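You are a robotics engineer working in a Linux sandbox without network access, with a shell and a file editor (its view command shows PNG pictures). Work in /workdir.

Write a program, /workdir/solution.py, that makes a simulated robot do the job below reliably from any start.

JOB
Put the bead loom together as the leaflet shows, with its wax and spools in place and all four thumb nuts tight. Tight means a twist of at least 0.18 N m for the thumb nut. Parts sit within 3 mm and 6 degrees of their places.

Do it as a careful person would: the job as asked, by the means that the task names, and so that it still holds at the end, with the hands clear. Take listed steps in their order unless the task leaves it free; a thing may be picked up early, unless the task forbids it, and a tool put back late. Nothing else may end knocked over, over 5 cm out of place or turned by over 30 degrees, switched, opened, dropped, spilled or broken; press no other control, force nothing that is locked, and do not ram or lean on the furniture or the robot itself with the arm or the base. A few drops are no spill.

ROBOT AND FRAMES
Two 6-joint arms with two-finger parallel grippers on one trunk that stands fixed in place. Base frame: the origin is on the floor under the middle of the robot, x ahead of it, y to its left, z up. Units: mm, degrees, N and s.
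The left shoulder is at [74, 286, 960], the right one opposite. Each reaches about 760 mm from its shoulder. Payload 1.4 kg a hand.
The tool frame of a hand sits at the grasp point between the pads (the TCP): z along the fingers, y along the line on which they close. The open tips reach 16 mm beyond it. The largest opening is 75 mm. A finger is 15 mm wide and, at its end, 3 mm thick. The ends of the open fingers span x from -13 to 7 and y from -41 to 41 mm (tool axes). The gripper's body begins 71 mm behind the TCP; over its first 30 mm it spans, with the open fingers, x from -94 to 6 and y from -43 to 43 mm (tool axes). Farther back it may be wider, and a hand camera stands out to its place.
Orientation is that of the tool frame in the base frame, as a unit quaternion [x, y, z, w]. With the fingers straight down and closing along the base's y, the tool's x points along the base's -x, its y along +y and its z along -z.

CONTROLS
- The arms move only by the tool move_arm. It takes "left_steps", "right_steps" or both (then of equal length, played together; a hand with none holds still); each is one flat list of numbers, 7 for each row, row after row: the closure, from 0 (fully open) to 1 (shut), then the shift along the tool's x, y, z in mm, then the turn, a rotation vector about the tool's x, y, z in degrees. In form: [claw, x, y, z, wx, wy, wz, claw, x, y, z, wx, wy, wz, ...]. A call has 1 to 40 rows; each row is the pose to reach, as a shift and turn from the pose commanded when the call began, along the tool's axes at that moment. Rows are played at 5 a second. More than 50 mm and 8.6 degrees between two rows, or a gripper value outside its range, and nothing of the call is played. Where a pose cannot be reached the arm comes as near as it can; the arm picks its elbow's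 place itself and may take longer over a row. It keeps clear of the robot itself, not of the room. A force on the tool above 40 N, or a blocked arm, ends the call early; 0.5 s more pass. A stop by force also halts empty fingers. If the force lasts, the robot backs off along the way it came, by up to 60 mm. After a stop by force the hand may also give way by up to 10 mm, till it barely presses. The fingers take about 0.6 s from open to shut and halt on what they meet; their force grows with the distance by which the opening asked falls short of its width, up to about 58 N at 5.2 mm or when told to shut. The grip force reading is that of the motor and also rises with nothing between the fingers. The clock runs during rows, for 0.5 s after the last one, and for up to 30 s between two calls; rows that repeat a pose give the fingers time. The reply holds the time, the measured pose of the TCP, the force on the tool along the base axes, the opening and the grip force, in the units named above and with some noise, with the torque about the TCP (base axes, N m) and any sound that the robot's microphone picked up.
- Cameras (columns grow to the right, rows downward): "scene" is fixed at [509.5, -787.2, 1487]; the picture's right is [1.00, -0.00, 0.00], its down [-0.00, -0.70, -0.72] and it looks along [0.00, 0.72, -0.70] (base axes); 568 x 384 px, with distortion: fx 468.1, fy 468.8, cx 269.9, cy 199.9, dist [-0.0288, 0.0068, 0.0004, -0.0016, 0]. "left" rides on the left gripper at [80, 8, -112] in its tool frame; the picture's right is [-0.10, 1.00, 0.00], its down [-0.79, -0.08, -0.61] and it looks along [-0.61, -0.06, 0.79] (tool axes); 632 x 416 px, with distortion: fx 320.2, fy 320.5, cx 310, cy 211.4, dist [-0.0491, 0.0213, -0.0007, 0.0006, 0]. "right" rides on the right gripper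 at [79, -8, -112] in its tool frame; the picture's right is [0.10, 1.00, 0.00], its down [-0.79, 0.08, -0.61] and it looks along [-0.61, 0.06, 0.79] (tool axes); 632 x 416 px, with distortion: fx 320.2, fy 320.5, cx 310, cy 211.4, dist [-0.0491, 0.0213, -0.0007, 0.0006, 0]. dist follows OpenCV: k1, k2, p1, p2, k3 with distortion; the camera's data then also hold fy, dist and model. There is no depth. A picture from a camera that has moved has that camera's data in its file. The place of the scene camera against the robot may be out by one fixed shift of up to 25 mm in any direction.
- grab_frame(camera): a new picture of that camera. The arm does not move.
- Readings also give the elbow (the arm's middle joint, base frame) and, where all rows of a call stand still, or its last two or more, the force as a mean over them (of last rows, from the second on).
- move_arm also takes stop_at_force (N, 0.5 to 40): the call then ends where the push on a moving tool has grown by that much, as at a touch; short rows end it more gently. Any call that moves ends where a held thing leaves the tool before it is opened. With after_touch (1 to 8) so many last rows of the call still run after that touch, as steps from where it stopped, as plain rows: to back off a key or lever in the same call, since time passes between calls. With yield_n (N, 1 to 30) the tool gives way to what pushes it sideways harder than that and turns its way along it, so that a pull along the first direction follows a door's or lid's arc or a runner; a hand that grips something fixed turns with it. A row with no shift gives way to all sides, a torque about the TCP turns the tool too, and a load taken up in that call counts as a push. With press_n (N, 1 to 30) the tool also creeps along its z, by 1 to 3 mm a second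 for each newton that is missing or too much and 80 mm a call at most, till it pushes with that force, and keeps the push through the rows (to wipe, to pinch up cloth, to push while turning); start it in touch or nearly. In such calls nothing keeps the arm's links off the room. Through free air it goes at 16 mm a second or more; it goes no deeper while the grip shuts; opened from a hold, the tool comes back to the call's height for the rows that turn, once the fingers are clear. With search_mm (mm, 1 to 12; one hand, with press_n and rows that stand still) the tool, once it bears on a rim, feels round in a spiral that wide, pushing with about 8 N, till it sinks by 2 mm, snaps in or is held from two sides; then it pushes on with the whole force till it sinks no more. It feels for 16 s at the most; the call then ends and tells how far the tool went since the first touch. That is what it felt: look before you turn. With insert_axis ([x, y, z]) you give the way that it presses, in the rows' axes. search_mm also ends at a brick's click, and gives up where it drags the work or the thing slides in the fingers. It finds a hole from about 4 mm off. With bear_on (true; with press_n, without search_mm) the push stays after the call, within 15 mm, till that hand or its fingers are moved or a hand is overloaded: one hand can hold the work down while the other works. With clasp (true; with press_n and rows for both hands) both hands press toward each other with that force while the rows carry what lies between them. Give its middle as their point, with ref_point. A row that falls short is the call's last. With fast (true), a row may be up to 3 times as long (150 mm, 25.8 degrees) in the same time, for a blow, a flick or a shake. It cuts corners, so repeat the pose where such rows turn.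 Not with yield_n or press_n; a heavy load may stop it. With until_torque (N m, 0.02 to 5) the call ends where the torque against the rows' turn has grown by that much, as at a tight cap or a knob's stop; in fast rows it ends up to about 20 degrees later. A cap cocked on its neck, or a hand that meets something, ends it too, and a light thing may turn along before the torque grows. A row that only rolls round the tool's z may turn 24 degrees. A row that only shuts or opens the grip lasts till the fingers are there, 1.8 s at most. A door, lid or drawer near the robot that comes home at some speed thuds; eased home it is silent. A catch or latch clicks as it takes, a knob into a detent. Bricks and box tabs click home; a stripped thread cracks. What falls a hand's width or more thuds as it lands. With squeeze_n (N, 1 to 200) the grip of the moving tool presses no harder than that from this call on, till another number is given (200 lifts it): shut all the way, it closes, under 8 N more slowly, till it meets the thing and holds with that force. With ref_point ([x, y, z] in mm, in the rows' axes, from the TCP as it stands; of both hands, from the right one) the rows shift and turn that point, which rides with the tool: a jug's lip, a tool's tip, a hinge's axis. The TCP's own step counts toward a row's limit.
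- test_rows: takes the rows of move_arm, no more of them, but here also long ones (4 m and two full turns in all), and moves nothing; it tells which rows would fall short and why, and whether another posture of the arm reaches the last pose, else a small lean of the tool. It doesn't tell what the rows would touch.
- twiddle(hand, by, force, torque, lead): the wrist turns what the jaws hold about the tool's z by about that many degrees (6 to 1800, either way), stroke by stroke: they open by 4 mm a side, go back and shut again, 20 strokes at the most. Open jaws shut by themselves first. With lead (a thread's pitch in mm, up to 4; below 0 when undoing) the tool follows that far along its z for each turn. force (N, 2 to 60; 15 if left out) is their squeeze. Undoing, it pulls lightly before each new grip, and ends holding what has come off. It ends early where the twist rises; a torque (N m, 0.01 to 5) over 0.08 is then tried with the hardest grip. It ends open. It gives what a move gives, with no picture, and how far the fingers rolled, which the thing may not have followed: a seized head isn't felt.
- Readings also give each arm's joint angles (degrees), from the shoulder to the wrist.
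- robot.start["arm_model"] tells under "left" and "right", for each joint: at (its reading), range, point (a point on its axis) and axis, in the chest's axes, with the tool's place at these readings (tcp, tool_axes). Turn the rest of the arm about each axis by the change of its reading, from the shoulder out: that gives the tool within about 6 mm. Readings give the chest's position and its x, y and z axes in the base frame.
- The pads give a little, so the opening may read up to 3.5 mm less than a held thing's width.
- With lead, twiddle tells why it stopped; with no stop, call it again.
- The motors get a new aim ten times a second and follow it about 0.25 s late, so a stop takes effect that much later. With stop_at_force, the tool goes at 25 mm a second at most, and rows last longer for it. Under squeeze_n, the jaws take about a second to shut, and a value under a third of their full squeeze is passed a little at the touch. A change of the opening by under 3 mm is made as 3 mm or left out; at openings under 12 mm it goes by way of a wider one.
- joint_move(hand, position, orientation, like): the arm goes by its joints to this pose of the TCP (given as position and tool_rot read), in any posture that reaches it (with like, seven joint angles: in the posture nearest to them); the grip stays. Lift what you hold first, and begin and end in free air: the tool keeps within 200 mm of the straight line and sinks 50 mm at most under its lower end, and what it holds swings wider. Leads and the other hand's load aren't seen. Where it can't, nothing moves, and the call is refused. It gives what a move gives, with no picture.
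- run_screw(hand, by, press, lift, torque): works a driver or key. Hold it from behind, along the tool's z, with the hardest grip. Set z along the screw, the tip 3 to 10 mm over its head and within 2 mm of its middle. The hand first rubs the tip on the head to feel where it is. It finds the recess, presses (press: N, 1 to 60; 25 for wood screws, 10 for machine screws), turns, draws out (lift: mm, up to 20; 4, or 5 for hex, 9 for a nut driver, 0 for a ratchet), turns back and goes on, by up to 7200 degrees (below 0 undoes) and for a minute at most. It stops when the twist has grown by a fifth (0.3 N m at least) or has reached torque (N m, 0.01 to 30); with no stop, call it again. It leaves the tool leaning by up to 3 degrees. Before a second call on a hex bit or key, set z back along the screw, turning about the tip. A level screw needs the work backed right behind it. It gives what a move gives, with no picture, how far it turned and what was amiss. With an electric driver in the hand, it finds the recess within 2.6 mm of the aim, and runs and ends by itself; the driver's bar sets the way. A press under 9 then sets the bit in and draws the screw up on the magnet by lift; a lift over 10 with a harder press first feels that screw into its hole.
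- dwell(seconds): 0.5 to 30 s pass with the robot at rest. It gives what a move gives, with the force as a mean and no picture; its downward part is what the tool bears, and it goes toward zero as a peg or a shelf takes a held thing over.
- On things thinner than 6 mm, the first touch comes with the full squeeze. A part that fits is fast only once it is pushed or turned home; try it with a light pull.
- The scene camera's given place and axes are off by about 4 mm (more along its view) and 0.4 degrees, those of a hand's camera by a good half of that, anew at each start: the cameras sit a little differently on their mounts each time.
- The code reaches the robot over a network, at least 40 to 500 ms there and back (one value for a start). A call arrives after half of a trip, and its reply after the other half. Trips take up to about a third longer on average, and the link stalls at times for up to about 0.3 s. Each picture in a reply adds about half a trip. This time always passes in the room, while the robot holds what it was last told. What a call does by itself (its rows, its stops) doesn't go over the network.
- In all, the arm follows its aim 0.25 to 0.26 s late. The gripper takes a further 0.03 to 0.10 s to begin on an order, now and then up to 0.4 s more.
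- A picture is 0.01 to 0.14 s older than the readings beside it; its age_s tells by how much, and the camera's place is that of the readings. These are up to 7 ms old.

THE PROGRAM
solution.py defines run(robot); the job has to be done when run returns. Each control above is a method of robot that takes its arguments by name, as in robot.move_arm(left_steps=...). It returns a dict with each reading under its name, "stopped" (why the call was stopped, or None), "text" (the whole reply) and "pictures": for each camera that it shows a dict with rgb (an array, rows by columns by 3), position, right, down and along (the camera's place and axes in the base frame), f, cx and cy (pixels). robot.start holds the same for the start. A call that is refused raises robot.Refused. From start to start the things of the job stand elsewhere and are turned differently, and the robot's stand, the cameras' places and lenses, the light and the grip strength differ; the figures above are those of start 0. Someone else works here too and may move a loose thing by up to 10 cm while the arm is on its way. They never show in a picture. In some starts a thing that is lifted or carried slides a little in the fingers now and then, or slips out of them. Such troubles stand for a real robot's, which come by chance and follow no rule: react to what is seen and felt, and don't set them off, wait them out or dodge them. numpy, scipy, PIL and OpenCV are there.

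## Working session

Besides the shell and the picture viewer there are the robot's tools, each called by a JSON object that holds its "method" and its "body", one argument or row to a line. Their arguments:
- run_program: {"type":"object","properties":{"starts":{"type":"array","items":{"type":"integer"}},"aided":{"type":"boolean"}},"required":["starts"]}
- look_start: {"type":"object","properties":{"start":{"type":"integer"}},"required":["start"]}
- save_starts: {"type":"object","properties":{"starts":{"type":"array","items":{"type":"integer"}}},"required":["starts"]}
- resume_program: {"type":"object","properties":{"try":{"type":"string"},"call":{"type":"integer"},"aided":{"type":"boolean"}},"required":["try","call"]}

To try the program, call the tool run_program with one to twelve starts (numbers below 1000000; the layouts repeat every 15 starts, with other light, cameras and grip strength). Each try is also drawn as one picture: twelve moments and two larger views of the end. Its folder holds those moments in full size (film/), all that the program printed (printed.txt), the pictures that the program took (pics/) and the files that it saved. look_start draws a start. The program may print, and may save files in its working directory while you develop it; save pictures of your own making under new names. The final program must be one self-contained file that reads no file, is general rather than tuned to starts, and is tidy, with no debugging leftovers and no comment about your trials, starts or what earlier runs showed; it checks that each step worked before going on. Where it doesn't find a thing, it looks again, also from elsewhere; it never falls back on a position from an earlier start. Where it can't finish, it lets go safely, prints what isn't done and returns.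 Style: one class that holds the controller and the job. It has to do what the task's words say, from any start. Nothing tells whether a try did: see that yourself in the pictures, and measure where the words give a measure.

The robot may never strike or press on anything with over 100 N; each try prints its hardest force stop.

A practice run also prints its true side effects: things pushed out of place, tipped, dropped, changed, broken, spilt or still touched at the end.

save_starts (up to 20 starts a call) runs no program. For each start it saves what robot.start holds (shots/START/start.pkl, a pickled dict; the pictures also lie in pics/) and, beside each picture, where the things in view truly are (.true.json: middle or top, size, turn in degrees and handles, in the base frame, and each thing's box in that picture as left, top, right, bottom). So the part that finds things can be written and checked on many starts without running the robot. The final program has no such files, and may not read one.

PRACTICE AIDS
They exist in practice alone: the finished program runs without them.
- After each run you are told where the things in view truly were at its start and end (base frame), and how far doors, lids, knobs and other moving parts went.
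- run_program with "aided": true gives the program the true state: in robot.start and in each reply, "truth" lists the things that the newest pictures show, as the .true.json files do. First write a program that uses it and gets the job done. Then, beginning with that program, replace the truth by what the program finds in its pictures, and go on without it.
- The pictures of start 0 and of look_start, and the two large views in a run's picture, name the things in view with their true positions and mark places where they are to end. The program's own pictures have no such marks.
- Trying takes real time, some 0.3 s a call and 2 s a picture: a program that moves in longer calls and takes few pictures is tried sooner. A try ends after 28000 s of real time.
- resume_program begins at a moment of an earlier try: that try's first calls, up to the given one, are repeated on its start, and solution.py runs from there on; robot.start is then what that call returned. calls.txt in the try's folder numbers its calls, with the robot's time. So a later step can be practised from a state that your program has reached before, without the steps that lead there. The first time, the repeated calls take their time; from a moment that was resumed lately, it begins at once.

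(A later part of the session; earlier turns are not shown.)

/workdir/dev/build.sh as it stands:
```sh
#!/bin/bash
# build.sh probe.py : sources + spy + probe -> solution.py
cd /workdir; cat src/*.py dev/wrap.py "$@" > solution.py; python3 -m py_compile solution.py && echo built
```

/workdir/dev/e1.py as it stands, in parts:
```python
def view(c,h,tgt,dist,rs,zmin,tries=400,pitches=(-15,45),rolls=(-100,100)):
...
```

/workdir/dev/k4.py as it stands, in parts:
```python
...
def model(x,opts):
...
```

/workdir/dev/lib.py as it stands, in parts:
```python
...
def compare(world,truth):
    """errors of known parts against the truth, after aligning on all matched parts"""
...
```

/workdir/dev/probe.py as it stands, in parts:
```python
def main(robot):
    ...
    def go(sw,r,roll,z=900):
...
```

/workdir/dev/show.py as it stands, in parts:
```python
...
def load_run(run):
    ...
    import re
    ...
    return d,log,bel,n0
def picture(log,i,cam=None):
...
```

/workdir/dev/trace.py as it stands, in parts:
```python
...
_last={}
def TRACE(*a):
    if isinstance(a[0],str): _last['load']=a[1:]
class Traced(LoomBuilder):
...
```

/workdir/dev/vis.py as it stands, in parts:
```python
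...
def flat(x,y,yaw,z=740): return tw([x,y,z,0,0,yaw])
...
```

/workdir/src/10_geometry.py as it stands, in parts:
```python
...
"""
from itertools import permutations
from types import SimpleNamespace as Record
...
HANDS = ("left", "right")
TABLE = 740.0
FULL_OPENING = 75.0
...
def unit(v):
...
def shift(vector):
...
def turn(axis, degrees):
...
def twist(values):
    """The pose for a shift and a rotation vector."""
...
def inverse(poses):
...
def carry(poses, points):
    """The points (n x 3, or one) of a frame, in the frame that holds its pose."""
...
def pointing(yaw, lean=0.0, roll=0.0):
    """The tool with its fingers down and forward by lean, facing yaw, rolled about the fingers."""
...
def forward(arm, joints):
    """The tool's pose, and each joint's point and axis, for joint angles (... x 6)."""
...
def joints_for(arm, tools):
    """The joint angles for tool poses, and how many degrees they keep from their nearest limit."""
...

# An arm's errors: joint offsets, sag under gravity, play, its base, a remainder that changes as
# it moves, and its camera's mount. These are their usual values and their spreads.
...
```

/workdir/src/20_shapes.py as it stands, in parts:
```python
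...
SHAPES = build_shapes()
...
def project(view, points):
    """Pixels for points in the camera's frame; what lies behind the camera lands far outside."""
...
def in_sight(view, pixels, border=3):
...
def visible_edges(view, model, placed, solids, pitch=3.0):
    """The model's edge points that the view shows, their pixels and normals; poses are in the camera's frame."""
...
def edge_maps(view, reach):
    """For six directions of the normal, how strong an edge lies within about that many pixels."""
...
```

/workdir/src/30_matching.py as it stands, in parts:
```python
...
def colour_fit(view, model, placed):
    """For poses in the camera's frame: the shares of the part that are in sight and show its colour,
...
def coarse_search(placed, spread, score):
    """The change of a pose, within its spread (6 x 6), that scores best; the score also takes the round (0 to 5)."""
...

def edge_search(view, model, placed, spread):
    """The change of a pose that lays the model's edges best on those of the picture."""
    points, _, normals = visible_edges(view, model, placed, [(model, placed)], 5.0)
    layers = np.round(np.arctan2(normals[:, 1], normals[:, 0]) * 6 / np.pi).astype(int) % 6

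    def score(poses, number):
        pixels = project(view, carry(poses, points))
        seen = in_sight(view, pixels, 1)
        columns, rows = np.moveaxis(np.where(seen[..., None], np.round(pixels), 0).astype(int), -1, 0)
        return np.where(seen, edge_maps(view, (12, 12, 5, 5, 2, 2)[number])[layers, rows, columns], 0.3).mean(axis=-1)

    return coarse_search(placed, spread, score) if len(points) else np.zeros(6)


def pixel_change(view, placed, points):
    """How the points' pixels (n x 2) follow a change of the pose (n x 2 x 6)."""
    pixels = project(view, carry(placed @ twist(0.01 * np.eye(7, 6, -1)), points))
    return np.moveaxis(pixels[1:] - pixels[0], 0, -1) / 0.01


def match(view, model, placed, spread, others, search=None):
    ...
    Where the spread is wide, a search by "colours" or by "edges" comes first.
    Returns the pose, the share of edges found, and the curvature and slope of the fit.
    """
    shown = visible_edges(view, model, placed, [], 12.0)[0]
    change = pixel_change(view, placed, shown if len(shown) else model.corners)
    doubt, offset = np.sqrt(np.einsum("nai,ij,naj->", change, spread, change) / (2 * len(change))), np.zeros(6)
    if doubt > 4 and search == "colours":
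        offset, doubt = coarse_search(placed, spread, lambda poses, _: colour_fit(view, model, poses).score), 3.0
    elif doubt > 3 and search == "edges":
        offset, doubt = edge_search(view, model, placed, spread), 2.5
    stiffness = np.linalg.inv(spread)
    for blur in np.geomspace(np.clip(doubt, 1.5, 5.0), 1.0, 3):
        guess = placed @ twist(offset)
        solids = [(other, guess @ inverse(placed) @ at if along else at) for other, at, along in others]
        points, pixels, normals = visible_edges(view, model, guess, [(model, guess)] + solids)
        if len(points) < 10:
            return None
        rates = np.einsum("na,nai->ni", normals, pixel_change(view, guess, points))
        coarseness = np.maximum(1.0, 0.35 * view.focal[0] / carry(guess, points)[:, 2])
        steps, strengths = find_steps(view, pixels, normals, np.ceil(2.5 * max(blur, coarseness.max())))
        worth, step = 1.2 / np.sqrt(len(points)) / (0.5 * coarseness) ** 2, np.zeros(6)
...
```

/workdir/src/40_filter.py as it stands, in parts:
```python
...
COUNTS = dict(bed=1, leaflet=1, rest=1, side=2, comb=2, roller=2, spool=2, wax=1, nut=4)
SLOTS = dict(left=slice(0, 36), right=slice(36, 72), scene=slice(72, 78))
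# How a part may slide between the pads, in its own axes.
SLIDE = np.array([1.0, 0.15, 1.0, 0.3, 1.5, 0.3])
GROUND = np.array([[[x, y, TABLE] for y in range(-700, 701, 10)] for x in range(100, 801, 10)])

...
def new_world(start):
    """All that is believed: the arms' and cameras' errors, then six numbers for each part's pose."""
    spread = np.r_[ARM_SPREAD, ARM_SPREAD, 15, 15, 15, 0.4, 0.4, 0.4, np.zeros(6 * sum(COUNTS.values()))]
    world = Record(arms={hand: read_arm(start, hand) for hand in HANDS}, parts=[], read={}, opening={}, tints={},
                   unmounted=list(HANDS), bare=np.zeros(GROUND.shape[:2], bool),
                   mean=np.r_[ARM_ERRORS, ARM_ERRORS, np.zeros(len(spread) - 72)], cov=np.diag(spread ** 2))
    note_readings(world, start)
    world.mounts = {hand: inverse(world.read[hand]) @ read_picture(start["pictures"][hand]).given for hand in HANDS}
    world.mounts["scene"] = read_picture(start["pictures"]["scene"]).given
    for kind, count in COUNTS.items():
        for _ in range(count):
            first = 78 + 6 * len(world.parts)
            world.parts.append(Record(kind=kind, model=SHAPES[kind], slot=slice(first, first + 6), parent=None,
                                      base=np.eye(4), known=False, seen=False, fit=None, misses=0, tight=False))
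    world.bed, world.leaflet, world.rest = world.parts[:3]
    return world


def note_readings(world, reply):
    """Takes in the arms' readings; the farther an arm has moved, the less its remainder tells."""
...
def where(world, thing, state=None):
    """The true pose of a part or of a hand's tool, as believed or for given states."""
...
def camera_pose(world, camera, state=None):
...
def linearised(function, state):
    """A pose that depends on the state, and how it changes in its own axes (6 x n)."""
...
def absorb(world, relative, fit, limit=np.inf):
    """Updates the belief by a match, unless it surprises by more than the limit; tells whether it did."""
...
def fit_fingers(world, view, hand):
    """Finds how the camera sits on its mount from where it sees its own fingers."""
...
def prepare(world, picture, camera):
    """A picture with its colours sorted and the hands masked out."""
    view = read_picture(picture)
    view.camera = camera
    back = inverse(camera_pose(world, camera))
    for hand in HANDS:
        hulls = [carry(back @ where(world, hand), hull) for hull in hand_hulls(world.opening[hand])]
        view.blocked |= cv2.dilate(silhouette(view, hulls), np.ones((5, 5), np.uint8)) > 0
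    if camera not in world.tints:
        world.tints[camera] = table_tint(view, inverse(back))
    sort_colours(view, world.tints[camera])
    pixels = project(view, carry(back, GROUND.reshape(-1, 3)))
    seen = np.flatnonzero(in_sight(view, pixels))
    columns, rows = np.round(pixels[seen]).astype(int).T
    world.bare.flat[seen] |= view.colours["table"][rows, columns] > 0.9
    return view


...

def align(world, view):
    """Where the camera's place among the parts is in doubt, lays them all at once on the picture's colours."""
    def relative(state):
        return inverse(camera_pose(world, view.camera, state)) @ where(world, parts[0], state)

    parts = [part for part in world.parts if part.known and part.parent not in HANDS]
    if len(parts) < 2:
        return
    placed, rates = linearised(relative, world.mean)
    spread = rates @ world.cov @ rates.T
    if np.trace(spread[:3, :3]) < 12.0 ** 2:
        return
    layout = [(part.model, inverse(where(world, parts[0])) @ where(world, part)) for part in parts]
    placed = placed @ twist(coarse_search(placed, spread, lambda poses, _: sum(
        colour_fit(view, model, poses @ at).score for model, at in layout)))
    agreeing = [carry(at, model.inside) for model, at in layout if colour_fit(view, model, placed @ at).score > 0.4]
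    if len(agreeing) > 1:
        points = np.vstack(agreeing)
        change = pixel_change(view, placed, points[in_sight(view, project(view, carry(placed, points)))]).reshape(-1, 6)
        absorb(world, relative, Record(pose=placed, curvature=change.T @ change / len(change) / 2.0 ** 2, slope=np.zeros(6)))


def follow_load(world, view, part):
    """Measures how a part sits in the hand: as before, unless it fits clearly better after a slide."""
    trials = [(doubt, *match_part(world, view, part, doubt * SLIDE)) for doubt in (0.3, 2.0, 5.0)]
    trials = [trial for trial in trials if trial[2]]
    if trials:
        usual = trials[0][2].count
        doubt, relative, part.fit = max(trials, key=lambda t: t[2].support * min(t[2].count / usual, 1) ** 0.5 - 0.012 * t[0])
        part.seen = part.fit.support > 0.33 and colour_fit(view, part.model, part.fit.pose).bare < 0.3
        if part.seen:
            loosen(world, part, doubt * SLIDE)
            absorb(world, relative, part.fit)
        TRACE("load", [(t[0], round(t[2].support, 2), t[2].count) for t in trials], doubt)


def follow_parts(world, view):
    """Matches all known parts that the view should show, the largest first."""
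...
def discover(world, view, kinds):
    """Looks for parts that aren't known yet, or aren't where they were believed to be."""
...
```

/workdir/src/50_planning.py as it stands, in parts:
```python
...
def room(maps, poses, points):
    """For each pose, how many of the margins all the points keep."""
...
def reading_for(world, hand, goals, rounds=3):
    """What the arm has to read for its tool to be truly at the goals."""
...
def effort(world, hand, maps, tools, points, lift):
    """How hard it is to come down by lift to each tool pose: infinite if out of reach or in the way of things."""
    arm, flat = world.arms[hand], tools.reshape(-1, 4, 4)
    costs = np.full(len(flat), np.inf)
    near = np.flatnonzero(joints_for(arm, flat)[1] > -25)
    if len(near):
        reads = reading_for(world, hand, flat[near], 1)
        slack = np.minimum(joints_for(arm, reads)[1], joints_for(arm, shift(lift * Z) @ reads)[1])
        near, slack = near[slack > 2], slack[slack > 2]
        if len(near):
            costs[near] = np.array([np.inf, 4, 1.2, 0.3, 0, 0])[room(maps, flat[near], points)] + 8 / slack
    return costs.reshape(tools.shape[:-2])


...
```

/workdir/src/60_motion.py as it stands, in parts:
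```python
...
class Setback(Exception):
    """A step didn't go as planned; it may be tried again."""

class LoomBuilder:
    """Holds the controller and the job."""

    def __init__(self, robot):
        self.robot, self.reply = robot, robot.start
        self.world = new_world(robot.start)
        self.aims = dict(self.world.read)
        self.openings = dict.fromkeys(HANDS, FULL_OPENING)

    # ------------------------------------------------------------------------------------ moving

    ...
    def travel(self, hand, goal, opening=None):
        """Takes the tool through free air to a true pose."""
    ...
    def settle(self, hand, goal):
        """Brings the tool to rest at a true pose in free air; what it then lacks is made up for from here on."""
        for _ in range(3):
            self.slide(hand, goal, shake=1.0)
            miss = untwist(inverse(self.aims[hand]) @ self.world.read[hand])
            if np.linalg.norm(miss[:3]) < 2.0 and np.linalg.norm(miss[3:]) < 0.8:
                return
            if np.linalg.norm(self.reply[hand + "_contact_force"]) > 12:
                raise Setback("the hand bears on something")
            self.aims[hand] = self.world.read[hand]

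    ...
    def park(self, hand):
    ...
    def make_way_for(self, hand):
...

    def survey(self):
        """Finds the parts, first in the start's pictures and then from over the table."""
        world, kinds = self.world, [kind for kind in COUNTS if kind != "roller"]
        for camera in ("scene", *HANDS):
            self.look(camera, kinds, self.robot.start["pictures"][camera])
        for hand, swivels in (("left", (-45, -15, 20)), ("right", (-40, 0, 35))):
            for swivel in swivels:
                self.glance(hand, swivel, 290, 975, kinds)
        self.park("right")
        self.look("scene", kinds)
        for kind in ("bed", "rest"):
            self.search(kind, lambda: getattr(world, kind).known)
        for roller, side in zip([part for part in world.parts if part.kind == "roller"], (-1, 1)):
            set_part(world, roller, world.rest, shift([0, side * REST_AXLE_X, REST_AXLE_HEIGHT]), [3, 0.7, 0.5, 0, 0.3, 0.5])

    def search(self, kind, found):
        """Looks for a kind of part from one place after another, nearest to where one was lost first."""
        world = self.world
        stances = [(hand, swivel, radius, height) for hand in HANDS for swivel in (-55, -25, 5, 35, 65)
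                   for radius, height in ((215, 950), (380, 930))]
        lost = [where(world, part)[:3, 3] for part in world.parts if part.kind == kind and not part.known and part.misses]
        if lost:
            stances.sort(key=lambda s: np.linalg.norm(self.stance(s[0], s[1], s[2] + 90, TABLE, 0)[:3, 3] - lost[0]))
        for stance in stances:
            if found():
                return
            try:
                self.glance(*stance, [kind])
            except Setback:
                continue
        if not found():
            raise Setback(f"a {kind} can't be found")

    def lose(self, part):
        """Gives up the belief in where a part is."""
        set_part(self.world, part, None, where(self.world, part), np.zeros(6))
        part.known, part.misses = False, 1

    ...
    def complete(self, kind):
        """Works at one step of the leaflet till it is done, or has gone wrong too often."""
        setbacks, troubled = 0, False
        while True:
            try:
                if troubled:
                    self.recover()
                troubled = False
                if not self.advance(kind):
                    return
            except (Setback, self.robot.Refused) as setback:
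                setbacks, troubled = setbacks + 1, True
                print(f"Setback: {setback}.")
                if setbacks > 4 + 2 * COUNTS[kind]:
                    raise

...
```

```bash
cd /workdir && python3 - <<'EOF'
import re
def sub(f,a,b):
    s=open(f).read(); assert s.count(a)==1,(f,a,s.count(a)); open(f,'w').write(s.replace(a,b))
g='src/10_geometry.py'
s=open(g).read(); i=s.index("# An arm's errors")
s=s[:i]+'''# An arm's errors: joint offsets, sag under gravity, play, its base, what a stretched elbow adds, a
# remainder that changes as it moves, and its camera's mount. These are their usual values and spreads.
OFFSET, SAG, PLAY, BASE, STRETCH, REMAINDER, MOUNT = (slice(6 * i, 6 * i + 6) for i in range(7))
ARM_ERRORS = np.r_[np.zeros(6), 0, .06, .04, .15, .1, .1, 0, .2, .2, .2, .15, .1, np.zeros(24)]
ARM_SPREAD = np.r_[1, 1.5, 1.5, 3, 2, 2, 0, .08, .08, .15, .15, .15, 0, .15, .15, .15, .15, .15,
                   12, 12, 12, 1.2, 1.2, 1.2, 5, 5, 5, .4, .4, .5, 1, 1, 1, .22, .22, .22, 2, 2, 3, .25, .25, .25]


def stretched(joints):
    """Zero while the elbow is well bent, and more as it straightens."""
    return np.clip((45 - joints[..., 2]) / 15, 0, 2)


def true_tool(arm, errors, read):
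    """Where the tool truly is when it reads as given."""
    joints, _ = joints_for(arm, read)
    nominal, points, axes = forward(arm, joints)
    hand = carry(nominal, [-43.0, 0.0, -130.0])
    load = np.zeros(joints.shape)
    for centre, mass, carried_by in ((hand, 1.2, 6), (points[..., 3, :], 0.8, 3), (points[..., 2, :], 1.2, 2)):
        lever = (np.cross(centre[..., None, :] - points, -Z) * axes).sum(-1) / 100
        load[..., :carried_by] += mass * lever[..., :carried_by]
    bent = joints + errors[..., OFFSET] + errors[..., SAG] * load + errors[..., PLAY] * np.tanh(5 * load)
    base = shift(arm.base) @ twist(errors[..., BASE]) @ shift(-arm.base)
    outer = shift(read[..., :3, 3]) @ turn(arm.axes[0], joints[..., 0])
    strain = outer @ twist(errors[..., STRETCH] * stretched(joints)[..., None]) @ inverse(outer)
    return base @ forward(arm, bent)[0] @ inverse(nominal) @ strain @ read @ twist(errors[..., REMAINDER])
'''
open(g,'w').write(s)
f='src/40_filter.py'
sub(f,"SLOTS = dict(left=slice(0, 36), right=slice(36, 72), scene=slice(72, 78))","SLOTS = dict(left=slice(0, 42), right=slice(42, 84), scene=slice(84, 90))")
sub(f,"np.zeros(len(spread) - 72)]","np.zeros(len(spread) - 2 * len(ARM_ERRORS))]")
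sub(f,"first = 78 + 6 * len(world.parts)",'first = SLOTS["scene"].stop + 6 * len(world.parts)')
sub(f,"""    view.camera = camera
""","""    view.camera = camera
    if camera in HANDS:
        world.read[camera] = view.given @ inverse(world.mounts[camera])
""")
m='src/30_matching.py'
s=open(m).read(); i=s.index("def edge_search"); j=s.index("def pixel_change")
s=s[:i]+'''def edge_fit(view, poses, points, normals, reach):
    """For poses in the camera's frame, how well edge points with these normals lie on the picture's edges."""
    layers = np.round(np.arctan2(normals[:, 1], normals[:, 0]) * 6 / np.pi).astype(int) % 6
    pixels = project(view, carry(poses, points))
    seen = in_sight(view, pixels, 1)
    columns, rows = np.moveaxis(np.where(seen[..., None], np.round(pixels), 0).astype(int), -1, 0)
    return np.where(seen, edge_maps(view, reach)[layers, rows, columns], 0.3).mean(axis=-1)


def edge_search(view, placed, points, normals, spread):
    """The change of a pose that lays its edge points best on the picture's edges."""
    reaches = (20 if spread[0, 0] > 16 else 12, 12, 5, 5, 2, 2)
    return coarse_search(placed, spread, lambda poses, number: edge_fit(view, poses, points, normals, reaches[number]))


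'''+s[j:]
s=s.replace('''    elif doubt > 3 and search == "edges":
        offset, doubt = edge_search(view, model, placed, spread), 2.5
''','''    elif doubt > 3 and search == "edges":
        points, _, normals = visible_edges(view, model, placed, [(model, placed)], 5.0)
        if len(points):
            offset, doubt = edge_search(view, placed, points, normals, spread), 2.5
''')
open(m,'w').write(s)
s=open(f).read(); i=s.index("def align"); j=s.index("def follow_load")
s=s[:i]+'''def align_colours(world, view):
    """Where the camera's place among the parts is much in doubt, lays them all at once on the picture's colours."""
    def relative(state):
        return inverse(camera_pose(world, view.camera, state)) @ where(world, parts[0], state)

    parts = [part for part in world.parts if part.known and part.parent not in HANDS]
    if len(parts) < 2:
        return
    placed, rates = linearised(relative, world.mean)
    spread = rates @ world.cov @ rates.T
    if np.trace(spread[:3, :3]) < 12.0 ** 2:
        return
    layout = [(part.model, inverse(where(world, parts[0])) @ where(world, part)) for part in parts]
    placed = placed @ twist(coarse_search(placed, spread, lambda poses, _: sum(
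        colour_fit(view, model, poses @ at).score for model, at in layout)))
    agreeing = [carry(at, model.inside) for model, at in layout if colour_fit(view, model, placed @ at).score > 0.4]
    if len(agreeing) > 1:
        points = np.vstack(agreeing)
        change = pixel_change(view, placed, points[in_sight(view, project(view, carry(placed, points)))]).reshape(-1, 6)
        absorb(world, relative, Record(pose=placed, curvature=change.T @ change / len(change) / 2.0 ** 2, slope=np.zeros(6)))


def align_edges(world, view, parts):
    """Where the edges of the parts in a hand's view fit badly, tries whether all fit after one shift of the hand."""
    def relative(state):
        return inverse(camera_pose(world, view.camera, state)) @ where(world, fixed[0], state) @ anchor

    back, fixed = inverse(camera_pose(world, view.camera)), [part for part in parts if part.parent not in HANDS]
    solids = [(part.model, back @ where(world, part)) for part in parts]
    edges = [(visible_edges(view, model, at, solids, 7.0), at) for part, (model, at) in zip(parts, solids) if part.parent not in HANDS]
    if sum(len(found[0]) for found, _ in edges) < 60:
        return
    placed = back @ where(world, view.camera)
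    points = np.vstack([carry(inverse(placed) @ at, found[0]) for found, at in edges])
    normals = np.vstack([found[2] for found, _ in edges])
    before = edge_fit(view, placed, points, normals, 2)
    if before > 0.52:
        return
    anchor = inverse(where(world, fixed[0])) @ where(world, view.camera)
    rates = linearised(relative, world.mean)[1]
    change = edge_search(view, placed, points, normals, rates @ world.cov @ rates.T + np.diag(np.square(STRAY)))
    placed = placed @ twist(change)
    TRACE("align", before, edge_fit(view, placed, points, normals, 2), change, len(points))
    if edge_fit(view, placed, points, normals, 2) > max(before + 0.08, 0.42):
        slopes = np.einsum("na,nai->ni", normals, pixel_change(view, placed, points))
        fit = Record(pose=placed, curvature=slopes.T @ slopes / len(slopes), slope=np.zeros(6))
        if not absorb(world, relative, fit, limit=9):
            slot = np.arange(len(world.mean))[SLOTS[view.camera]][REMAINDER]
            world.cov[slot, slot] += np.square(STRAY)
            absorb(world, relative, fit)


'''+s[j:]
s=s.replace('''GROUND = np''','''# How far a hand may stray from where it is believed to be.
STRAY = np.array([4.0, 4.0, 4.0, 1.0, 1.0, 1.0])
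GROUND = np''')
s=s.replace('''    align(world, view)
    for size, part in sorted(((area(part), part) for part in world.parts), key=lambda item: -item[0]):
''','''    align_colours(world, view)
    by_size = sorted(((area(part), part) for part in world.parts), key=lambda item: -item[0])
    if view.camera in HANDS:
        align_edges(world, view, [part for size, part in by_size if size >= 60 and part is not world.leaflet])
    for size, part in by_size:
''')
open(f,'w').write(s)
p='src/50_planning.py'
sub(p,'''        slack = np.minimum(joints_for(arm, reads)[1], joints_for(arm, shift(lift * Z) @ reads)[1])
        near, slack = near[slack > 2], slack[slack > 2]
        if len(near):
            costs[near] = np.array([np.inf, 4, 1.2, 0.3, 0, 0])[room(maps, flat[near], points)] + 8 / slack
''','''        joints, slack = joints_for(arm, reads)
        slack = np.minimum(slack, joints_for(arm, shift(lift * Z) @ reads)[1])
        near, strain = near[slack > 2], (8 / np.maximum(slack, 2) + stretched(joints))[slack > 2]
        if len(near):
            costs[near] = np.array([np.inf, 4, 1.2, 0.3, 0, 0])[room(maps, flat[near], points)] + strain
''')
o='src/60_motion.py'
sub(o,'''            if np.linalg.norm(self.reply[hand + "_contact_force"]) > 12:''','''            if self.reply[hand + "_contact_force"][2] > 9:''')
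s=open(o).read(); i=s.index("    def search(self"); j=s.index("    def lose(self")
s=s[:i]+'''    def look_at(self, hand, point, roll, kinds):
        """Looks at a point from as steeply above as the arm can, with the point beside the fingers in the picture."""
        world, arm = self.world, self.world.arms[hand]
        aim = world.mounts[hand][:3, 3] + 310 * unit(np.array([-0.35, 0.0, 1.0]))
        yaw = np.degrees(np.arctan2(*(point - arm.base)[1::-1]))
        tools = shift(point) @ pointing(yaw, np.arange(-12, 46, 2.0), roll) @ shift(-aim)
        tools = tools[joints_for(arm, reading_for(world, hand, tools))[1] > 6]
        if not len(tools):
            raise Setback("the hand can't get there to look")
        self.make_way_for(hand)
        self.travel(hand, tools[0], 8.0)
        self.look(hand, kinds)

    def search(self, kind, found):
        """Looks for a kind of part from one place after another, first where one was lost."""
        if found():
            return
        world, roll = self.world, (0, 50, -50)[self.searches[kind] % 3]
        lost = [where(world, part)[:2, 3] for part in world.parts if part.kind == kind and not part.known and part.misses]
        spots = [np.array([x, y]) for x in (300.0, 470.0, 640.0) for y in (-90, 90, -270, 270, -450, 450)]
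        if lost:
            spots = lost + sorted(spots, key=lambda spot: np.linalg.norm(spot - lost[0]))
        for number, spot in enumerate(spots):
            for hand in sorted(HANDS, key=lambda hand: np.linalg.norm(world.arms[hand].base[:2] - spot))[:2 if number < 5 else 1]:
                with suppress(Setback):
                    self.look_at(hand, np.append(spot, TABLE), roll, [kind])
                if found():
                    return
        self.searches[kind] += 1
        self.look_over([kind])
        if not found():
            raise (Setback if self.searches[kind] < 3 else Deadlock)(f"a {kind} can't be found")

'''+s[j:]
s=s.replace('''        self.park("right")
        self.look("scene", kinds)
''','''        self.look_over(kinds)
''').replace('''    def survey(self):''','''    def look_over(self, kinds):
        """Looks at the whole table, with the arms out of the way."""
        for hand in HANDS:
            self.park(hand)
        self.look("scene", kinds)

    def survey(self):''').replace('''class LoomBuilder:''','''class Deadlock(Exception):
    """Trying again is of no use."""


class LoomBuilder:''').replace('''        self.openings = dict.fromkeys(HANDS, FULL_OPENING)
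''','''        self.openings = dict.fromkeys(HANDS, FULL_OPENING)
        self.searches = dict.fromkeys(COUNTS, 0)
''').replace('''        except (Setback, self.robot.Refused) as setback:
            print(f"Giving up''','''        except (Setback, Deadlock, self.robot.Refused) as setback:
            print(f"Giving up''')
open(o,'w').write(s)
sub(g,"from itertools import","from contextlib import suppress\nfrom itertools import")
sub('dev/trace.py',"""    if isinstance(a[0],str): _last['load']=a[1:]""","""    if a[0]=='load': _last['load']=a[1:]
    elif a[0]=='align' and a[2]>max(a[1]+.08,.42): print('        align %.2f -> %.2f'%a[1:3],a[3].round(1),a[4])""")
EOF
cat > dev/k7.py <<'EOF'
"""replay a whole run offline from its start with the present filter (survey only + looks), printing alignments"""
from show import *
def TRACE(*a):
    if a[0]=='align': print('        align %.2f -> %.2f'%a[1:3],a[3].round(1),a[4])
import lib; lib.TRACE=TRACE
d,log,bel,n0=load_run(sys.argv[1]); w=new_world(log[0][2]); kinds=[k for k in COUNTS if k!='roller']
def look(pic,c,kinds):
    t=time.time(); v=prepare(w,pic,c)
    if c in w.unmounted and fit_fingers(w,v,c): w.unmounted.remove(c)
    follow_parts(w,v); discover(w,v,[k for k in kinds if c!='scene' or not SHAPES[k].round])
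    print(i,c,' '.join(f'{p.kind[:3]}{p.fit.support*100:.0f}{"" if p.seen else "!"}' for p in w.parts if p.fit and p.known),'%.1fs'%(time.time()-t))
i=0
for c in ('scene',*HANDS): look(log[0][2]['pictures'][c],c,kinds)
for i,(n,k,r) in enumerate(log[1:int(sys.argv[2])],1):
    if n!='grab_frame': note_readings(w,r)
    else: look(picture(log,i),k['camera'],kinds)
print(compare(w,log[0][2]['truth']))
EOF
cd dev && python3 k7.py 013 24; cat noturn.py full.py
```

```text
0 scene bed62 lea83 sid80 sid74 com70 1.4s
        align 0.22 -> 0.57 [ 19.2  -1.3 -16.    1.3  -1.9   0.2] 278
0 left bed71 sid68 sid77 com79 nut82 nut80 nut75 1.6s
0 right bed75 sid62 com78 com78 spo73 nut77 nut78 nut75 nut80 1.7s
        align 0.35 -> 0.67 [-2.  -1.  -3.9 -0.5 -0.7  0.3] 172
3 left bed75 res80 sid73 nut82 nut73 nut73 nut70 1.3s
        align 0.40 -> 0.68 [ 2.1 -1.   2.1 -0.2  0.1  0.4] 426
5 left bed71 res79 sid75 sid70 com82 nut76 nut73 1.0s
7 left res75 sid67 0.8s
10 right bed71 res81 sid71 com79 nut77 nut81 1.2s
12 right bed74 res76 sid63 sid77 com78 com76 spo75 spo71 wax71 nut75 nut78 nut82 nut75 0.7s
14 right bed75 sid71 com76 com77 spo77 wax75 nut80 nut78 0.7s
16 scene bed73 res79 sid79 sid75 com27! com79 spo78 wax81 nut81 nut81 nut82 0.3s
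        align 0.38 -> 0.77 [ 1.9  1.8 -0.7 -0.1  0.1 -0.1] 228
18 right sid77 spo77 wax76 1.2s
20 right sid74 spo72 wax71 0.9s
bed:0.6 rest:2.3 side:0.9 side:2.4 comb:1.2 comb:0.8 spool:1.3 spool:2.2 wax:1.7 nut:2.2 nut:1.5 nut:0.7 nut:1.5 | missing ['roller', 'roller'] extra []
def main(robot): start_traced(robot,skip_turning=True).build()
def main(robot): start_traced(robot).build()
```

```bash
cd /workdir && dev/build.sh dev/trace.py dev/full.py
```

```text
built
```

{"method": "run_program", "body": {
  "starts": [5],
  "aided": true
}}

```text
start 5: the program ran to its end; ended at 1506 s after 859 calls; force stops 0; side effects: none; picture: runs/015_start5/film.png
truly, at the start (base frame, mm): loom bed middle [470.0, -133.0, 784.0], turned -102.0 degrees; thread wax middle [609.0, -461.0, 750.0], turned -80.0 degrees; warp spool middle [348.0, -485.0, 760.0], turned 162.0 degrees; loom side middle [617.0, -28.0, 763.0], turned -87.0 degrees; warp roller middle [469.0, 175.0, 763.0], turned -87.0 degrees; comb bar middle [401.0, -360.0, 749.0], turned 109.0 degrees; warp spool middle [534.0, -549.0, 760.0], turned 95.0 degrees; loom side middle [655.0, -377.0, 763.0], turned 16.0 degrees; warp roller middle [472.0, 115.0, 763.0], turned -87.0 degrees; comb bar middle [425.0, -574.0, 749.0], turned -85.0 degrees; thumb nut middle [299.0, -40.0, 748.0], turned 18.0 degrees; thumb nut middle [308.0, -311.0, 748.0], turned -92.0 degrees; thumb nut middle [328.0, -423.0, 748.0], turned 82.0 degrees; thumb nut middle [316.0, -134.0, 748.0], turned 73.0 degrees; roller rest middle [470.0, 146.0, 753.0], turned -87.0 degrees
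truly, at the end (base frame, mm): loom bed middle [470.0, -133.0, 784.0], turned -103.0 degrees; thread wax middle [470.0, -133.0, 768.0], turned -24.0 degrees; warp spool middle [460.0, -181.0, 778.0], turned -145.0 degrees; loom side middle [520.0, -145.0, 781.0], turned -103.0 degrees; warp roller middle [497.0, -19.0, 789.0], turned -103.0 degrees; comb bar middle [454.0, -212.0, 813.0], turned 78.0 degrees; warp spool middle [482.0, -86.0, 778.0], turned 162.0 degrees; loom side middle [422.0, -123.0, 781.0], turned 77.0 degrees; warp roller middle [446.0, -250.0, 789.0], turned -103.0 degrees; comb bar middle [489.0, -55.0, 813.0], turned -103.0 degrees; thumb nut middle [328.0, -79.0, 748.0], turned -169.0 degrees; thumb nut middle [308.0, -311.0, 748.0], turned -92.0 degrees; thumb nut middle [328.0, -423.0, 748.0], turned 82.0 degrees; thumb nut middle [439.0, -44.0, 830.0], turned 93.0 degrees
78.0, 752.0], -168.0, 3)
[821 1440s]       down shake 0.0 [1.1 2.  1.3] a0.2 F [-0.9, 0.4, 3.5] ([329.0, -77.0, 749.0], -168.0, 3)
[822 1440s]     load 0.76/68* 0.76/68 0.76/68  in hand  rel [1.1 2.4 1.9] a0.2 bed 0.46 ([329.0, -77.0, 749.0], -168.0, 3)
[825 1444s]   released bed47 res77 sid60 com72 rol41 nut63 ([328.0, -77.0, 748.0], -168.0, 0) bed [([470.0, -133.0, 784.0], -103.0, 0)]
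[825 1444s] CHECKPOINT nut
[825 1444s] TAKE nut right cost 4.8 lean 0 grip [-3.  0. 22.] askew  at [329. -72. 743.] -> seat [-80. -50.] true ([328.0, -77.0, 748.0], -168.0, 0)
        align 0.49 -> 0.63 [-1.3  0.5  1.2  0.2  0.2 -0.1] 336
[831 1453s]   reached bed51 res75 sid62 com80 rol43 nut62 err [-0.3 -0.1  0.4]
[834 1457s]     load 0.73/69 0.76/69* 0.78/69  in hand [-0.2 -0.  -0.2 -0.1  5.   0. ] rel [  55.6 -102.4  -36.8] a3.3 bed 0.57 ([329.0, -76.0, 790.0], -168.0, 0)
[834 1457s]   taken, width 25.5 ([329.0, -76.0, 790.0], -168.0, 0)
[836 1460s]     load 0.67/67* 0.68/67 0.67/67  in hand [-0.2 -0.  -0.1 -0.4  5.   0. ] rel [-3.7 -2.3 35.4] a1.0 bed None ([437.0, -41.0, 863.0], -159.0, 3)
[839 1468s]       settled in 3 F [0.9, 1.6, 5.7]
[840 1468s]     load 0.77/68* 0.77/67 0.76/67  in hand [-0.4 -0.   0.2 -0.4  5.3  0. ] rel [-1.8 -0.1 20. ] a0.3 bed None ([439.0, -43.0, 848.0], -160.0, 3)
[843 1476s]       settled in 3 F [-5.9, -2.7, 7.7]
[844 1476s]     load 0.79/67* 0.77/69 0.74/69  in hand [-0.5 -0.1  0.3 -0.5  5.3  0. ] rel [-2.   0.1 20. ] a0.8 bed None ([439.0, -43.0, 848.0], -159.0, 3)
Setback: the hand bears on something.
Giving up: the hand bears on something.
[848 1487s]       settled in 3 F [-2.9, -1.5, -1.2]
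[850 1490s]     load 0.75/68* 0.75/68 0.75/68  in hand  rel [-0.9 -0.1 28.5] a0.2 bed 0.52 ([327.0, -80.0, 775.0], -169.0, 3)
        align 0.46 -> 0.58 [ 0.9  0.  -0.4  0.1  0.   0.2] 221
[852 1493s]     load 0.75/67* 0.74/68 0.75/67  in hand  rel [-0.5 -0.   7. ] a0.2 bed 0.48 ([327.0, -80.0, 754.0], -168.0, 3)
[853 1495s]       down shake 0.0 [0.6 1.  3.8] a0.3 F [0.0, -0.2, 0.6] ([329.0, -79.0, 751.0], -169.0, 3)
[854 1496s]       down shake 0.0 [0.  0.4 1.3] a0.2 F [-0.2, -0.1, 2.3] ([328.0, -80.0, 749.0], -169.0, 3)
[855 1496s]     load 0.74/68* 0.74/67 0.74/68  in hand  rel [0.6 0.5 2. ] a0.2 bed 0.49 ([328.0, -80.0, 749.0], -169.0, 3)
[858 1500s]   released bed51 res77 sid59 com72 rol47 nut63 ([328.0, -79.0, 748.0], -169.0, 0) bed [([470.0, -133.0, 784.0], -103.0, 0)]
Not done: 4 x nut not in place; 4 x nut not tight.
real time 2736 cpu 207
```

```bash
cd /workdir; grep -v "down shake\|    load\|CHECK" runs/015_start5/printed.txt | cut -c1-220 | head -120
```

```text
        align 0.22 -> 0.57 [ 19.2  -1.3 -16.    1.3  -1.9   0.2] 278
        align 0.34 -> 0.66 [ 0.7 -2.4 -1.8 -0.6 -1.1  0.3] 160
        align 0.40 -> 0.68 [ 1.9 -0.8  1.6 -0.3  0.2  0.3] 426
[16 28s] SURVEY [('bed', 473, -128), ('leaflet', 711, -86), ('rest', 472, 153), ('side', 660, -372), ('side', 621, -21), ('comb', 430, -571), ('comb', 405, -356), ('roller', 470, 183), ('roller', 474, 123), ('spool', 352
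[16 28s] TAKE wax right cost 1.8 lean 26 grip [-7.  0. 26.] askew  at [ 614. -457.  740.] -> seat [0. 0.] true ([609.0, -461.0, 750.0], -80.0, 0)
        align 0.34 -> 0.79 [ 1.9  2.1 -0.7 -0.3  0.1 -0.1] 215
[23 39s]   reached sid75 spo72 wax72 err [-1.1 -0.1 -3.3]
[26 43s]   taken, width 31.2 ([606.0, -461.0, 789.0], -80.0, 1)
[30 54s]       settled in 2 F [-1.0, 0.2, -0.3]
[36 64s]   LOWER FAILED
        align 0.46 -> 0.57 [ 2.4 -1.8 -3.4 -0.2 -0.1  0.1] 550
[47 84s]   LOWER FAILED
[52 94s]       settled in 3 F [-2.1, -0.8, -0.4]
[58 104s]   LOWER FAILED
[67 120s]   LOWER FAILED
Setback: the wax doesn't go into its place.
        align 0.48 -> 0.70 [-1.   1.  -1.1 -0.1 -0.1 -0.3] 383
[73 134s]       settled in 2 F [0.1, -0.5, -0.3]
        align 0.47 -> 0.73 [ 0.5 -1.3  0.7  0.  -0.1 -0. ] 389
[84 147s]   released bed65 sid70 com73 com68 spo79 wax74 ([415.0, -479.0, 750.0], -79.0, 0) bed [([470.0, -133.0, 784.0], -102.0, 0)]
[84 147s] TAKE wax right cost 1.1 lean 0 grip [-3.  0. 24.] askew  at [ 420. -475.  740.] -> seat [0. 0.] true ([415.0, -479.0, 750.0], -79.0, 0)
[90 157s]   reached sid70 com69 com80 spo74 spo70 wax63 nut70 nut74 nut74 err [-0.7  0.1  0.4]
[93 161s]   taken, width 31.0 ([413.0, -478.0, 795.0], -79.0, 1)
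        align 0.52 -> 0.71 [ 1.4 -0.3 -0.5  0.3  0.   0.1] 393
[98 174s]       settled in 3 F [-1.8, -1.5, 0.6]
[103 181s]   LOWER FAILED
[108 191s]       settled in 3 F [-8.0, -3.1, -0.5]
[114 201s]   LOWER FAILED
[119 211s]       settled in 3 F [-8.6, -5.0, 0.2]
[127 225s]   LOWER FAILED
[131 232s]       settled in 2 F [-1.5, -1.7, -0.6]
[138 240s]   released bed72 res70 sid76 wax71 nut71 ([470.0, -133.0, 768.0], -24.0, 0) bed [([470.0, -133.0, 784.0], -102.0, 0)]
[138 240s] TAKE spool right cost 1.0 lean 0 grip [-3.  0. 35.] askew  at [ 352. -481.  740.] -> seat [49.  0.] true ([534.0, -549.0, 760.0], 95.0, 0)
[144 251s]   reached com67 com76 spo70 spo72 nut70 nut71 nut75 nut79 err [ 0.1  0.1 -0.6]
[147 255s]   taken, width 26.2 ([348.0, -484.0, 826.0], 162.0, 0)
[164 280s]   released bed73 sid73 spo63 wax66 nut75 ([460.0, -181.0, 778.0], -145.0, 0) bed [([470.0, -133.0, 784.0], -102.0, 0)]
[164 280s] TAKE spool right cost 1.6 lean 20 grip [-6.  0. 36.] askew  at [ 539. -545.  740.] -> seat [-49.   0.] true ([534.0, -549.0, 760.0], 95.0, 0)
        align 0.32 -> 0.45 [ 0.4 -0.1 -1.1 -0.1  0.2 -0.2] 230
Setback: the spool stands elsewhere.
[169 293s] TAKE spool right cost 1.8 lean 26 grip [-6.  0. 36.] askew  at [ 528. -618.  740.] -> seat [-49.   0.] true ([523.0, -622.0, 760.0], 96.0, 0)
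[174 302s]       settled in 3 F [-1.2, 1.6, -0.3]
[178 307s]   reached spo74 err [-0.8  1.1 -2.4]
[181 311s]   taken, width 25.8 ([523.0, -621.0, 822.0], 97.0, 1)
[195 330s]   released bed69 res77 sid70 rol62 rol64 spo68 wax70 ([481.0, -86.0, 778.0], 163.0, 0) bed [([470.0, -133.0, 784.0], -102.0, 0)]
[195 330s] TAKE side right cost 1.9 lean 26 grip [-28.   0.  39.] askew [-0.  0.] at [ 660. -371.  740.] -> seat [  0. -50.] true ([655.0, -377.0, 763.0], 16.0, 0)
        align 0.11 -> 0.77 [-5.3 -4.  -2.7  0.3 -0.3  0.2] 161
[200 342s]       settled in 3 F [-7.7, 2.1, -2.3]
[203 346s]   reached sid81 sid60 err [ 0.5  0.3 -0.5]
[206 349s]   taken, width 17.5 ([653.0, -377.0, 837.0], 16.0, 1)
[210 360s]       settled in 2 F [-1.0, -0.6, -1.8]
[222 378s]   released bed69 res76 sid79 sid77 rol68 rol63 spo76 spo71 wax65 nut74 nut70 ([421.0, -122.0, 781.0], 78.0, 0) bed [([470.0, -133.0, 784.0], -102.0, 0)]
[222 378s] TAKE side right cost 4.8 lean 32 grip [-29.   0.  39.] askew [ -0. -16.] at [620. -19. 740.] -> seat [ 0. 50.] true ([617.0, -28.0, 763.0], -87.0, 0)
[226 388s]       settled in 2 F [2.0, 0.9, 1.2]
[230 392s]   reached bed60 res81 sid67 sid77 rol58 rol72 err [2.  1.  0.8]
[233 396s]   taken, width 17.5 ([616.0, -30.0, 826.0], -86.0, 14)
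[238 407s]       settled in 3 F [-1.3, -0.4, -1.8]
[249 424s]   released bed64 res75 sid75 sid80 rol54 rol54 spo78 spo72 wax61 nut67 ([519.0, -144.0, 781.0], -102.0, 0) bed [([470.0, -133.0, 784.0], -102.0, 0)]
[249 424s] TAKE roller left cost 1.0 lean 14 grip [-5.  0.  8.] askew [-0.  0.] at [470. 184. 763.] -> seat [-118.    0.] true ([469.0, 175.0, 763.0], -87.0, 8)
        align 0.42 -> 0.58 [ 2.5 -1.6 -0.4 -0.1 -0.8 -0. ] 410
[257 440s]   reached bed69 res82 sid51 rol53 rol45 err [ 0.7  0.2 -0.1]
[260 444s]   taken, width 25.0 ([466.0, 176.0, 799.0], -87.0, 9)
        align 0.51 -> 0.59 [ 1.1 -0.9  0.2  0.2 -0.2  0.1] 530
[265 456s]       settled in 3 F [0.0, -0.1, -1.0]
[268 462s]       settled in 2 F [1.1, 0.2, -0.3]
        align 0.47 -> 0.62 [ 0.7 -2.   0.3 -0.  -0.2  0. ] 678
[282 481s]   released bed55 res74 sid65 sid70 com75 com75 rol66 spo68 spo67 wax56 ([496.0, -19.0, 789.0], -103.0, 27) bed [([470.0, -133.0, 784.0], -102.0, 0)]
[282 481s] TAKE roller right cost 2.0 lean 32 grip [-7.  0.  8.] askew [-0.  0.] at [473. 123. 763.] -> seat [118.   0.] true ([472.0, 115.0, 763.0], -87.0, 9)
        align 0.46 -> 0.56 [ 1.1 -0.6 -0.4  0.2 -0.5  0.4] 325
[287 500s]       settled in 2 F [-3.7, -6.0, -0.4]
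[291 504s]   reached bed59 res80 sid42 sid60 rol77 rol50 err [-0.8  0.  -1.4]
[294 507s]   taken, width 25.0 ([470.0, 113.0, 800.0], -87.0, 8)
[300 522s]       settled in 2 F [-0.7, 0.2, 0.0]
[311 535s]   released bed63 sid70 sid70 com73 rol61 rol54 spo67 spo72 wax68 ([446.0, -250.0, 789.0], -102.0, 27) bed [([470.0, -133.0, 784.0], -102.0, 0)]
[311 535s] TAKE comb right cost 1.1 lean 8 grip [-5.  0. 19.] askew [-0.  0.] at [ 404. -356.  740.] -> seat [80.  0.] true ([401.0, -360.0, 749.0], 109.0, 0)
[315 545s]       settled in 2 F [-1.1, 0.3, 0.7]
[318 548s]   reached bed58 sid57 sid65 com72 rol76 rol33 spo68 spo66 wax61 nut68 err [-0.1 -0.1 -0.3]
[321 551s]   taken, width 21.0 ([400.0, -360.0, 788.0], 109.0, 0)
[335 571s]   released bed63 sid68 sid65 com65 rol71 rol67 spo65 spo74 wax62 ([453.0, -212.0, 813.0], 78.0, 0) bed [([470.0, -133.0, 784.0], -102.0, 0)]
[335 571s] TAKE comb right cost 1.6 lean 14 grip [-20.   0.  19.] askew [-0.  0.] at [ 430. -570.  740.] -> seat [-80.   0.] true ([425.0, -574.0, 749.0], -85.0, 0)
[341 581s]   reached bed74 com72 err [-0.9  0.4 -0.8]
[344 585s]   taken, width 21.0 ([424.0, -573.0, 785.0], -85.0, 1)
[348 596s]       settled in 2 F [1.1, 0.9, -0.2]
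[351 602s]       settled in 2 F [2.5, 1.1, 0.6]
[357 612s]   LOWER FAILED
[376 640s]   released bed59 res71 sid69 sid69 com69 com64 rol56 rol71 spo66 spo66 wax68 ([488.0, -55.0, 813.0], -102.0, 0) bed [([470.0, -133.0, 784.0], -102.0, 0)]
[376 640s] TAKE nut right cost 1.1 lean 0 grip [-3.  0. 22.] askew  at [ 318. -128.  740.] -> seat [-80. -50.] true ([316.0, -134.0, 748.0], 73.0, 0)
[380 652s]       settled in 2 F [0.8, 0.7, 0.0]
[384 656s]   reached bed69 res80 sid64 com82 rol53 nut74 nut62 err [-1.3 -1.9 -1. ]
[387 660s]   taken, width 26.0 ([314.0, -136.0, 792.0], 73.0, 0)
[391 669s]       settled in 2 F [4.7, 5.2, -0.2]
[407 692s]   released bed80 res81 sid75 sid58 com62 rol58 spo63 nut73 nut68 ([439.0, -45.0, 830.0], 92.0, 0) bed [([470.0, -133.0, 784.0], -103.0, 0)]
Setback: the nut doesn't sit in its place.
[408 695s] TAKE nut right cost 4.8 lean 0 grip [-3.  0. 22.] askew  at [300. -33. 740.] -> seat [-80. -50.] true ([299.0, -40.0, 748.0], 18.0, 0)
[412 704s]       settled in 2 F [-0.9, -4.4, -0.2]
[415 707s]   reached bed69 res51 nut66 err [ 0.  -0.2  0. ]
[418 711s]   taken, width 26.0 ([296.0, -42.0, 789.0], 18.0, 0)
[423 723s]       settled in 3 F [-1.8, -0.5, 5.9]
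Setback: the hand bears on something.
[430 738s]       settled in 3 F [-0.6, -0.4, -1.4]
[434 746s]       settled in 2 F [2.5, 1.3, -1.1]
[441 752s]   released bed51 res78 sid59 com68 rol47 nut66 ([327.0, -80.0, 748.0], 4.0, 0) bed [([470.0, -133.0, 784.0], -103.0, 0)]
[441 752s] TAKE nut right cost 4.9 lean 8 grip [-4.  0. 22.] askew  at [329. -73. 741.] -> seat [-80. -50.] true ([327.0, -80.0, 748.0], 4.0, 0)
        align 0.52 -> 0.61 [-0.7  0.7  0.7  0.1  0.1  0.1] 325
[445 761s]       settled in 2 F [0.3, -0.6, 0.5]
        align 0.44 -> 0.59 [ 0.7 -0.6  0.1  0.3  0.1  0.1] 261
[448 765s]   reached bed46 res78 sid56 com79 rol46 nut63 err [-0.7  0.8  0.7]
[451 768s]   taken, width 26.0 ([325.0, -82.0, 790.0], 4.0, 1)
        align 0.37 -> 0.62 [ 2.7 -0.5  0.5 -0.4 -0.1  1. ] 448
[456 780s]       settled in 3 F [-1.1, 0.7, 3.9]
[460 788s]       settled in 3 F [-0.8, 1.7, 8.0]
Setback: the hand bears on something.
[465 799s]       settled in 3 F [10.5, 6.1, 1.8]
[469 808s]       settled in 2 F [0.4, 1.3, -0.6]
[475 818s]       settled in 3 F [0.8, 2.1, -1.5]
[482 825s]   released bed71 sid72 sid77 rol69 spo76 wax82 nut73 ([328.0, -80.0, 748.0], -75.0, 0) bed [([470.0, -133.0, 784.0], -103.0, 0)]
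[482 825s] TAKE nut right cost 4.8 lean 0 grip [-3.  0. 22.] askew  at [330. -74. 740.] -> seat [-80. -50.] true ([328.0, -80.0, 748.0], -75.0, 0)
        align 0.51 -> 0.63 [-0.8  0.8 -0.4 -0.2  0.1 -0.1] 343
        align 0.39 -> 0.61 [ 1.5 -0.4 -0.2  0.3  0.1  0.2] 270
[489 838s]   reached bed67 res71 sid65 rol53 nut59 err [-0.5 -0.4 -0.3]
[492 842s]   taken, width 25.5 ([327.0, -81.0, 791.0], -75.0, 1)
```

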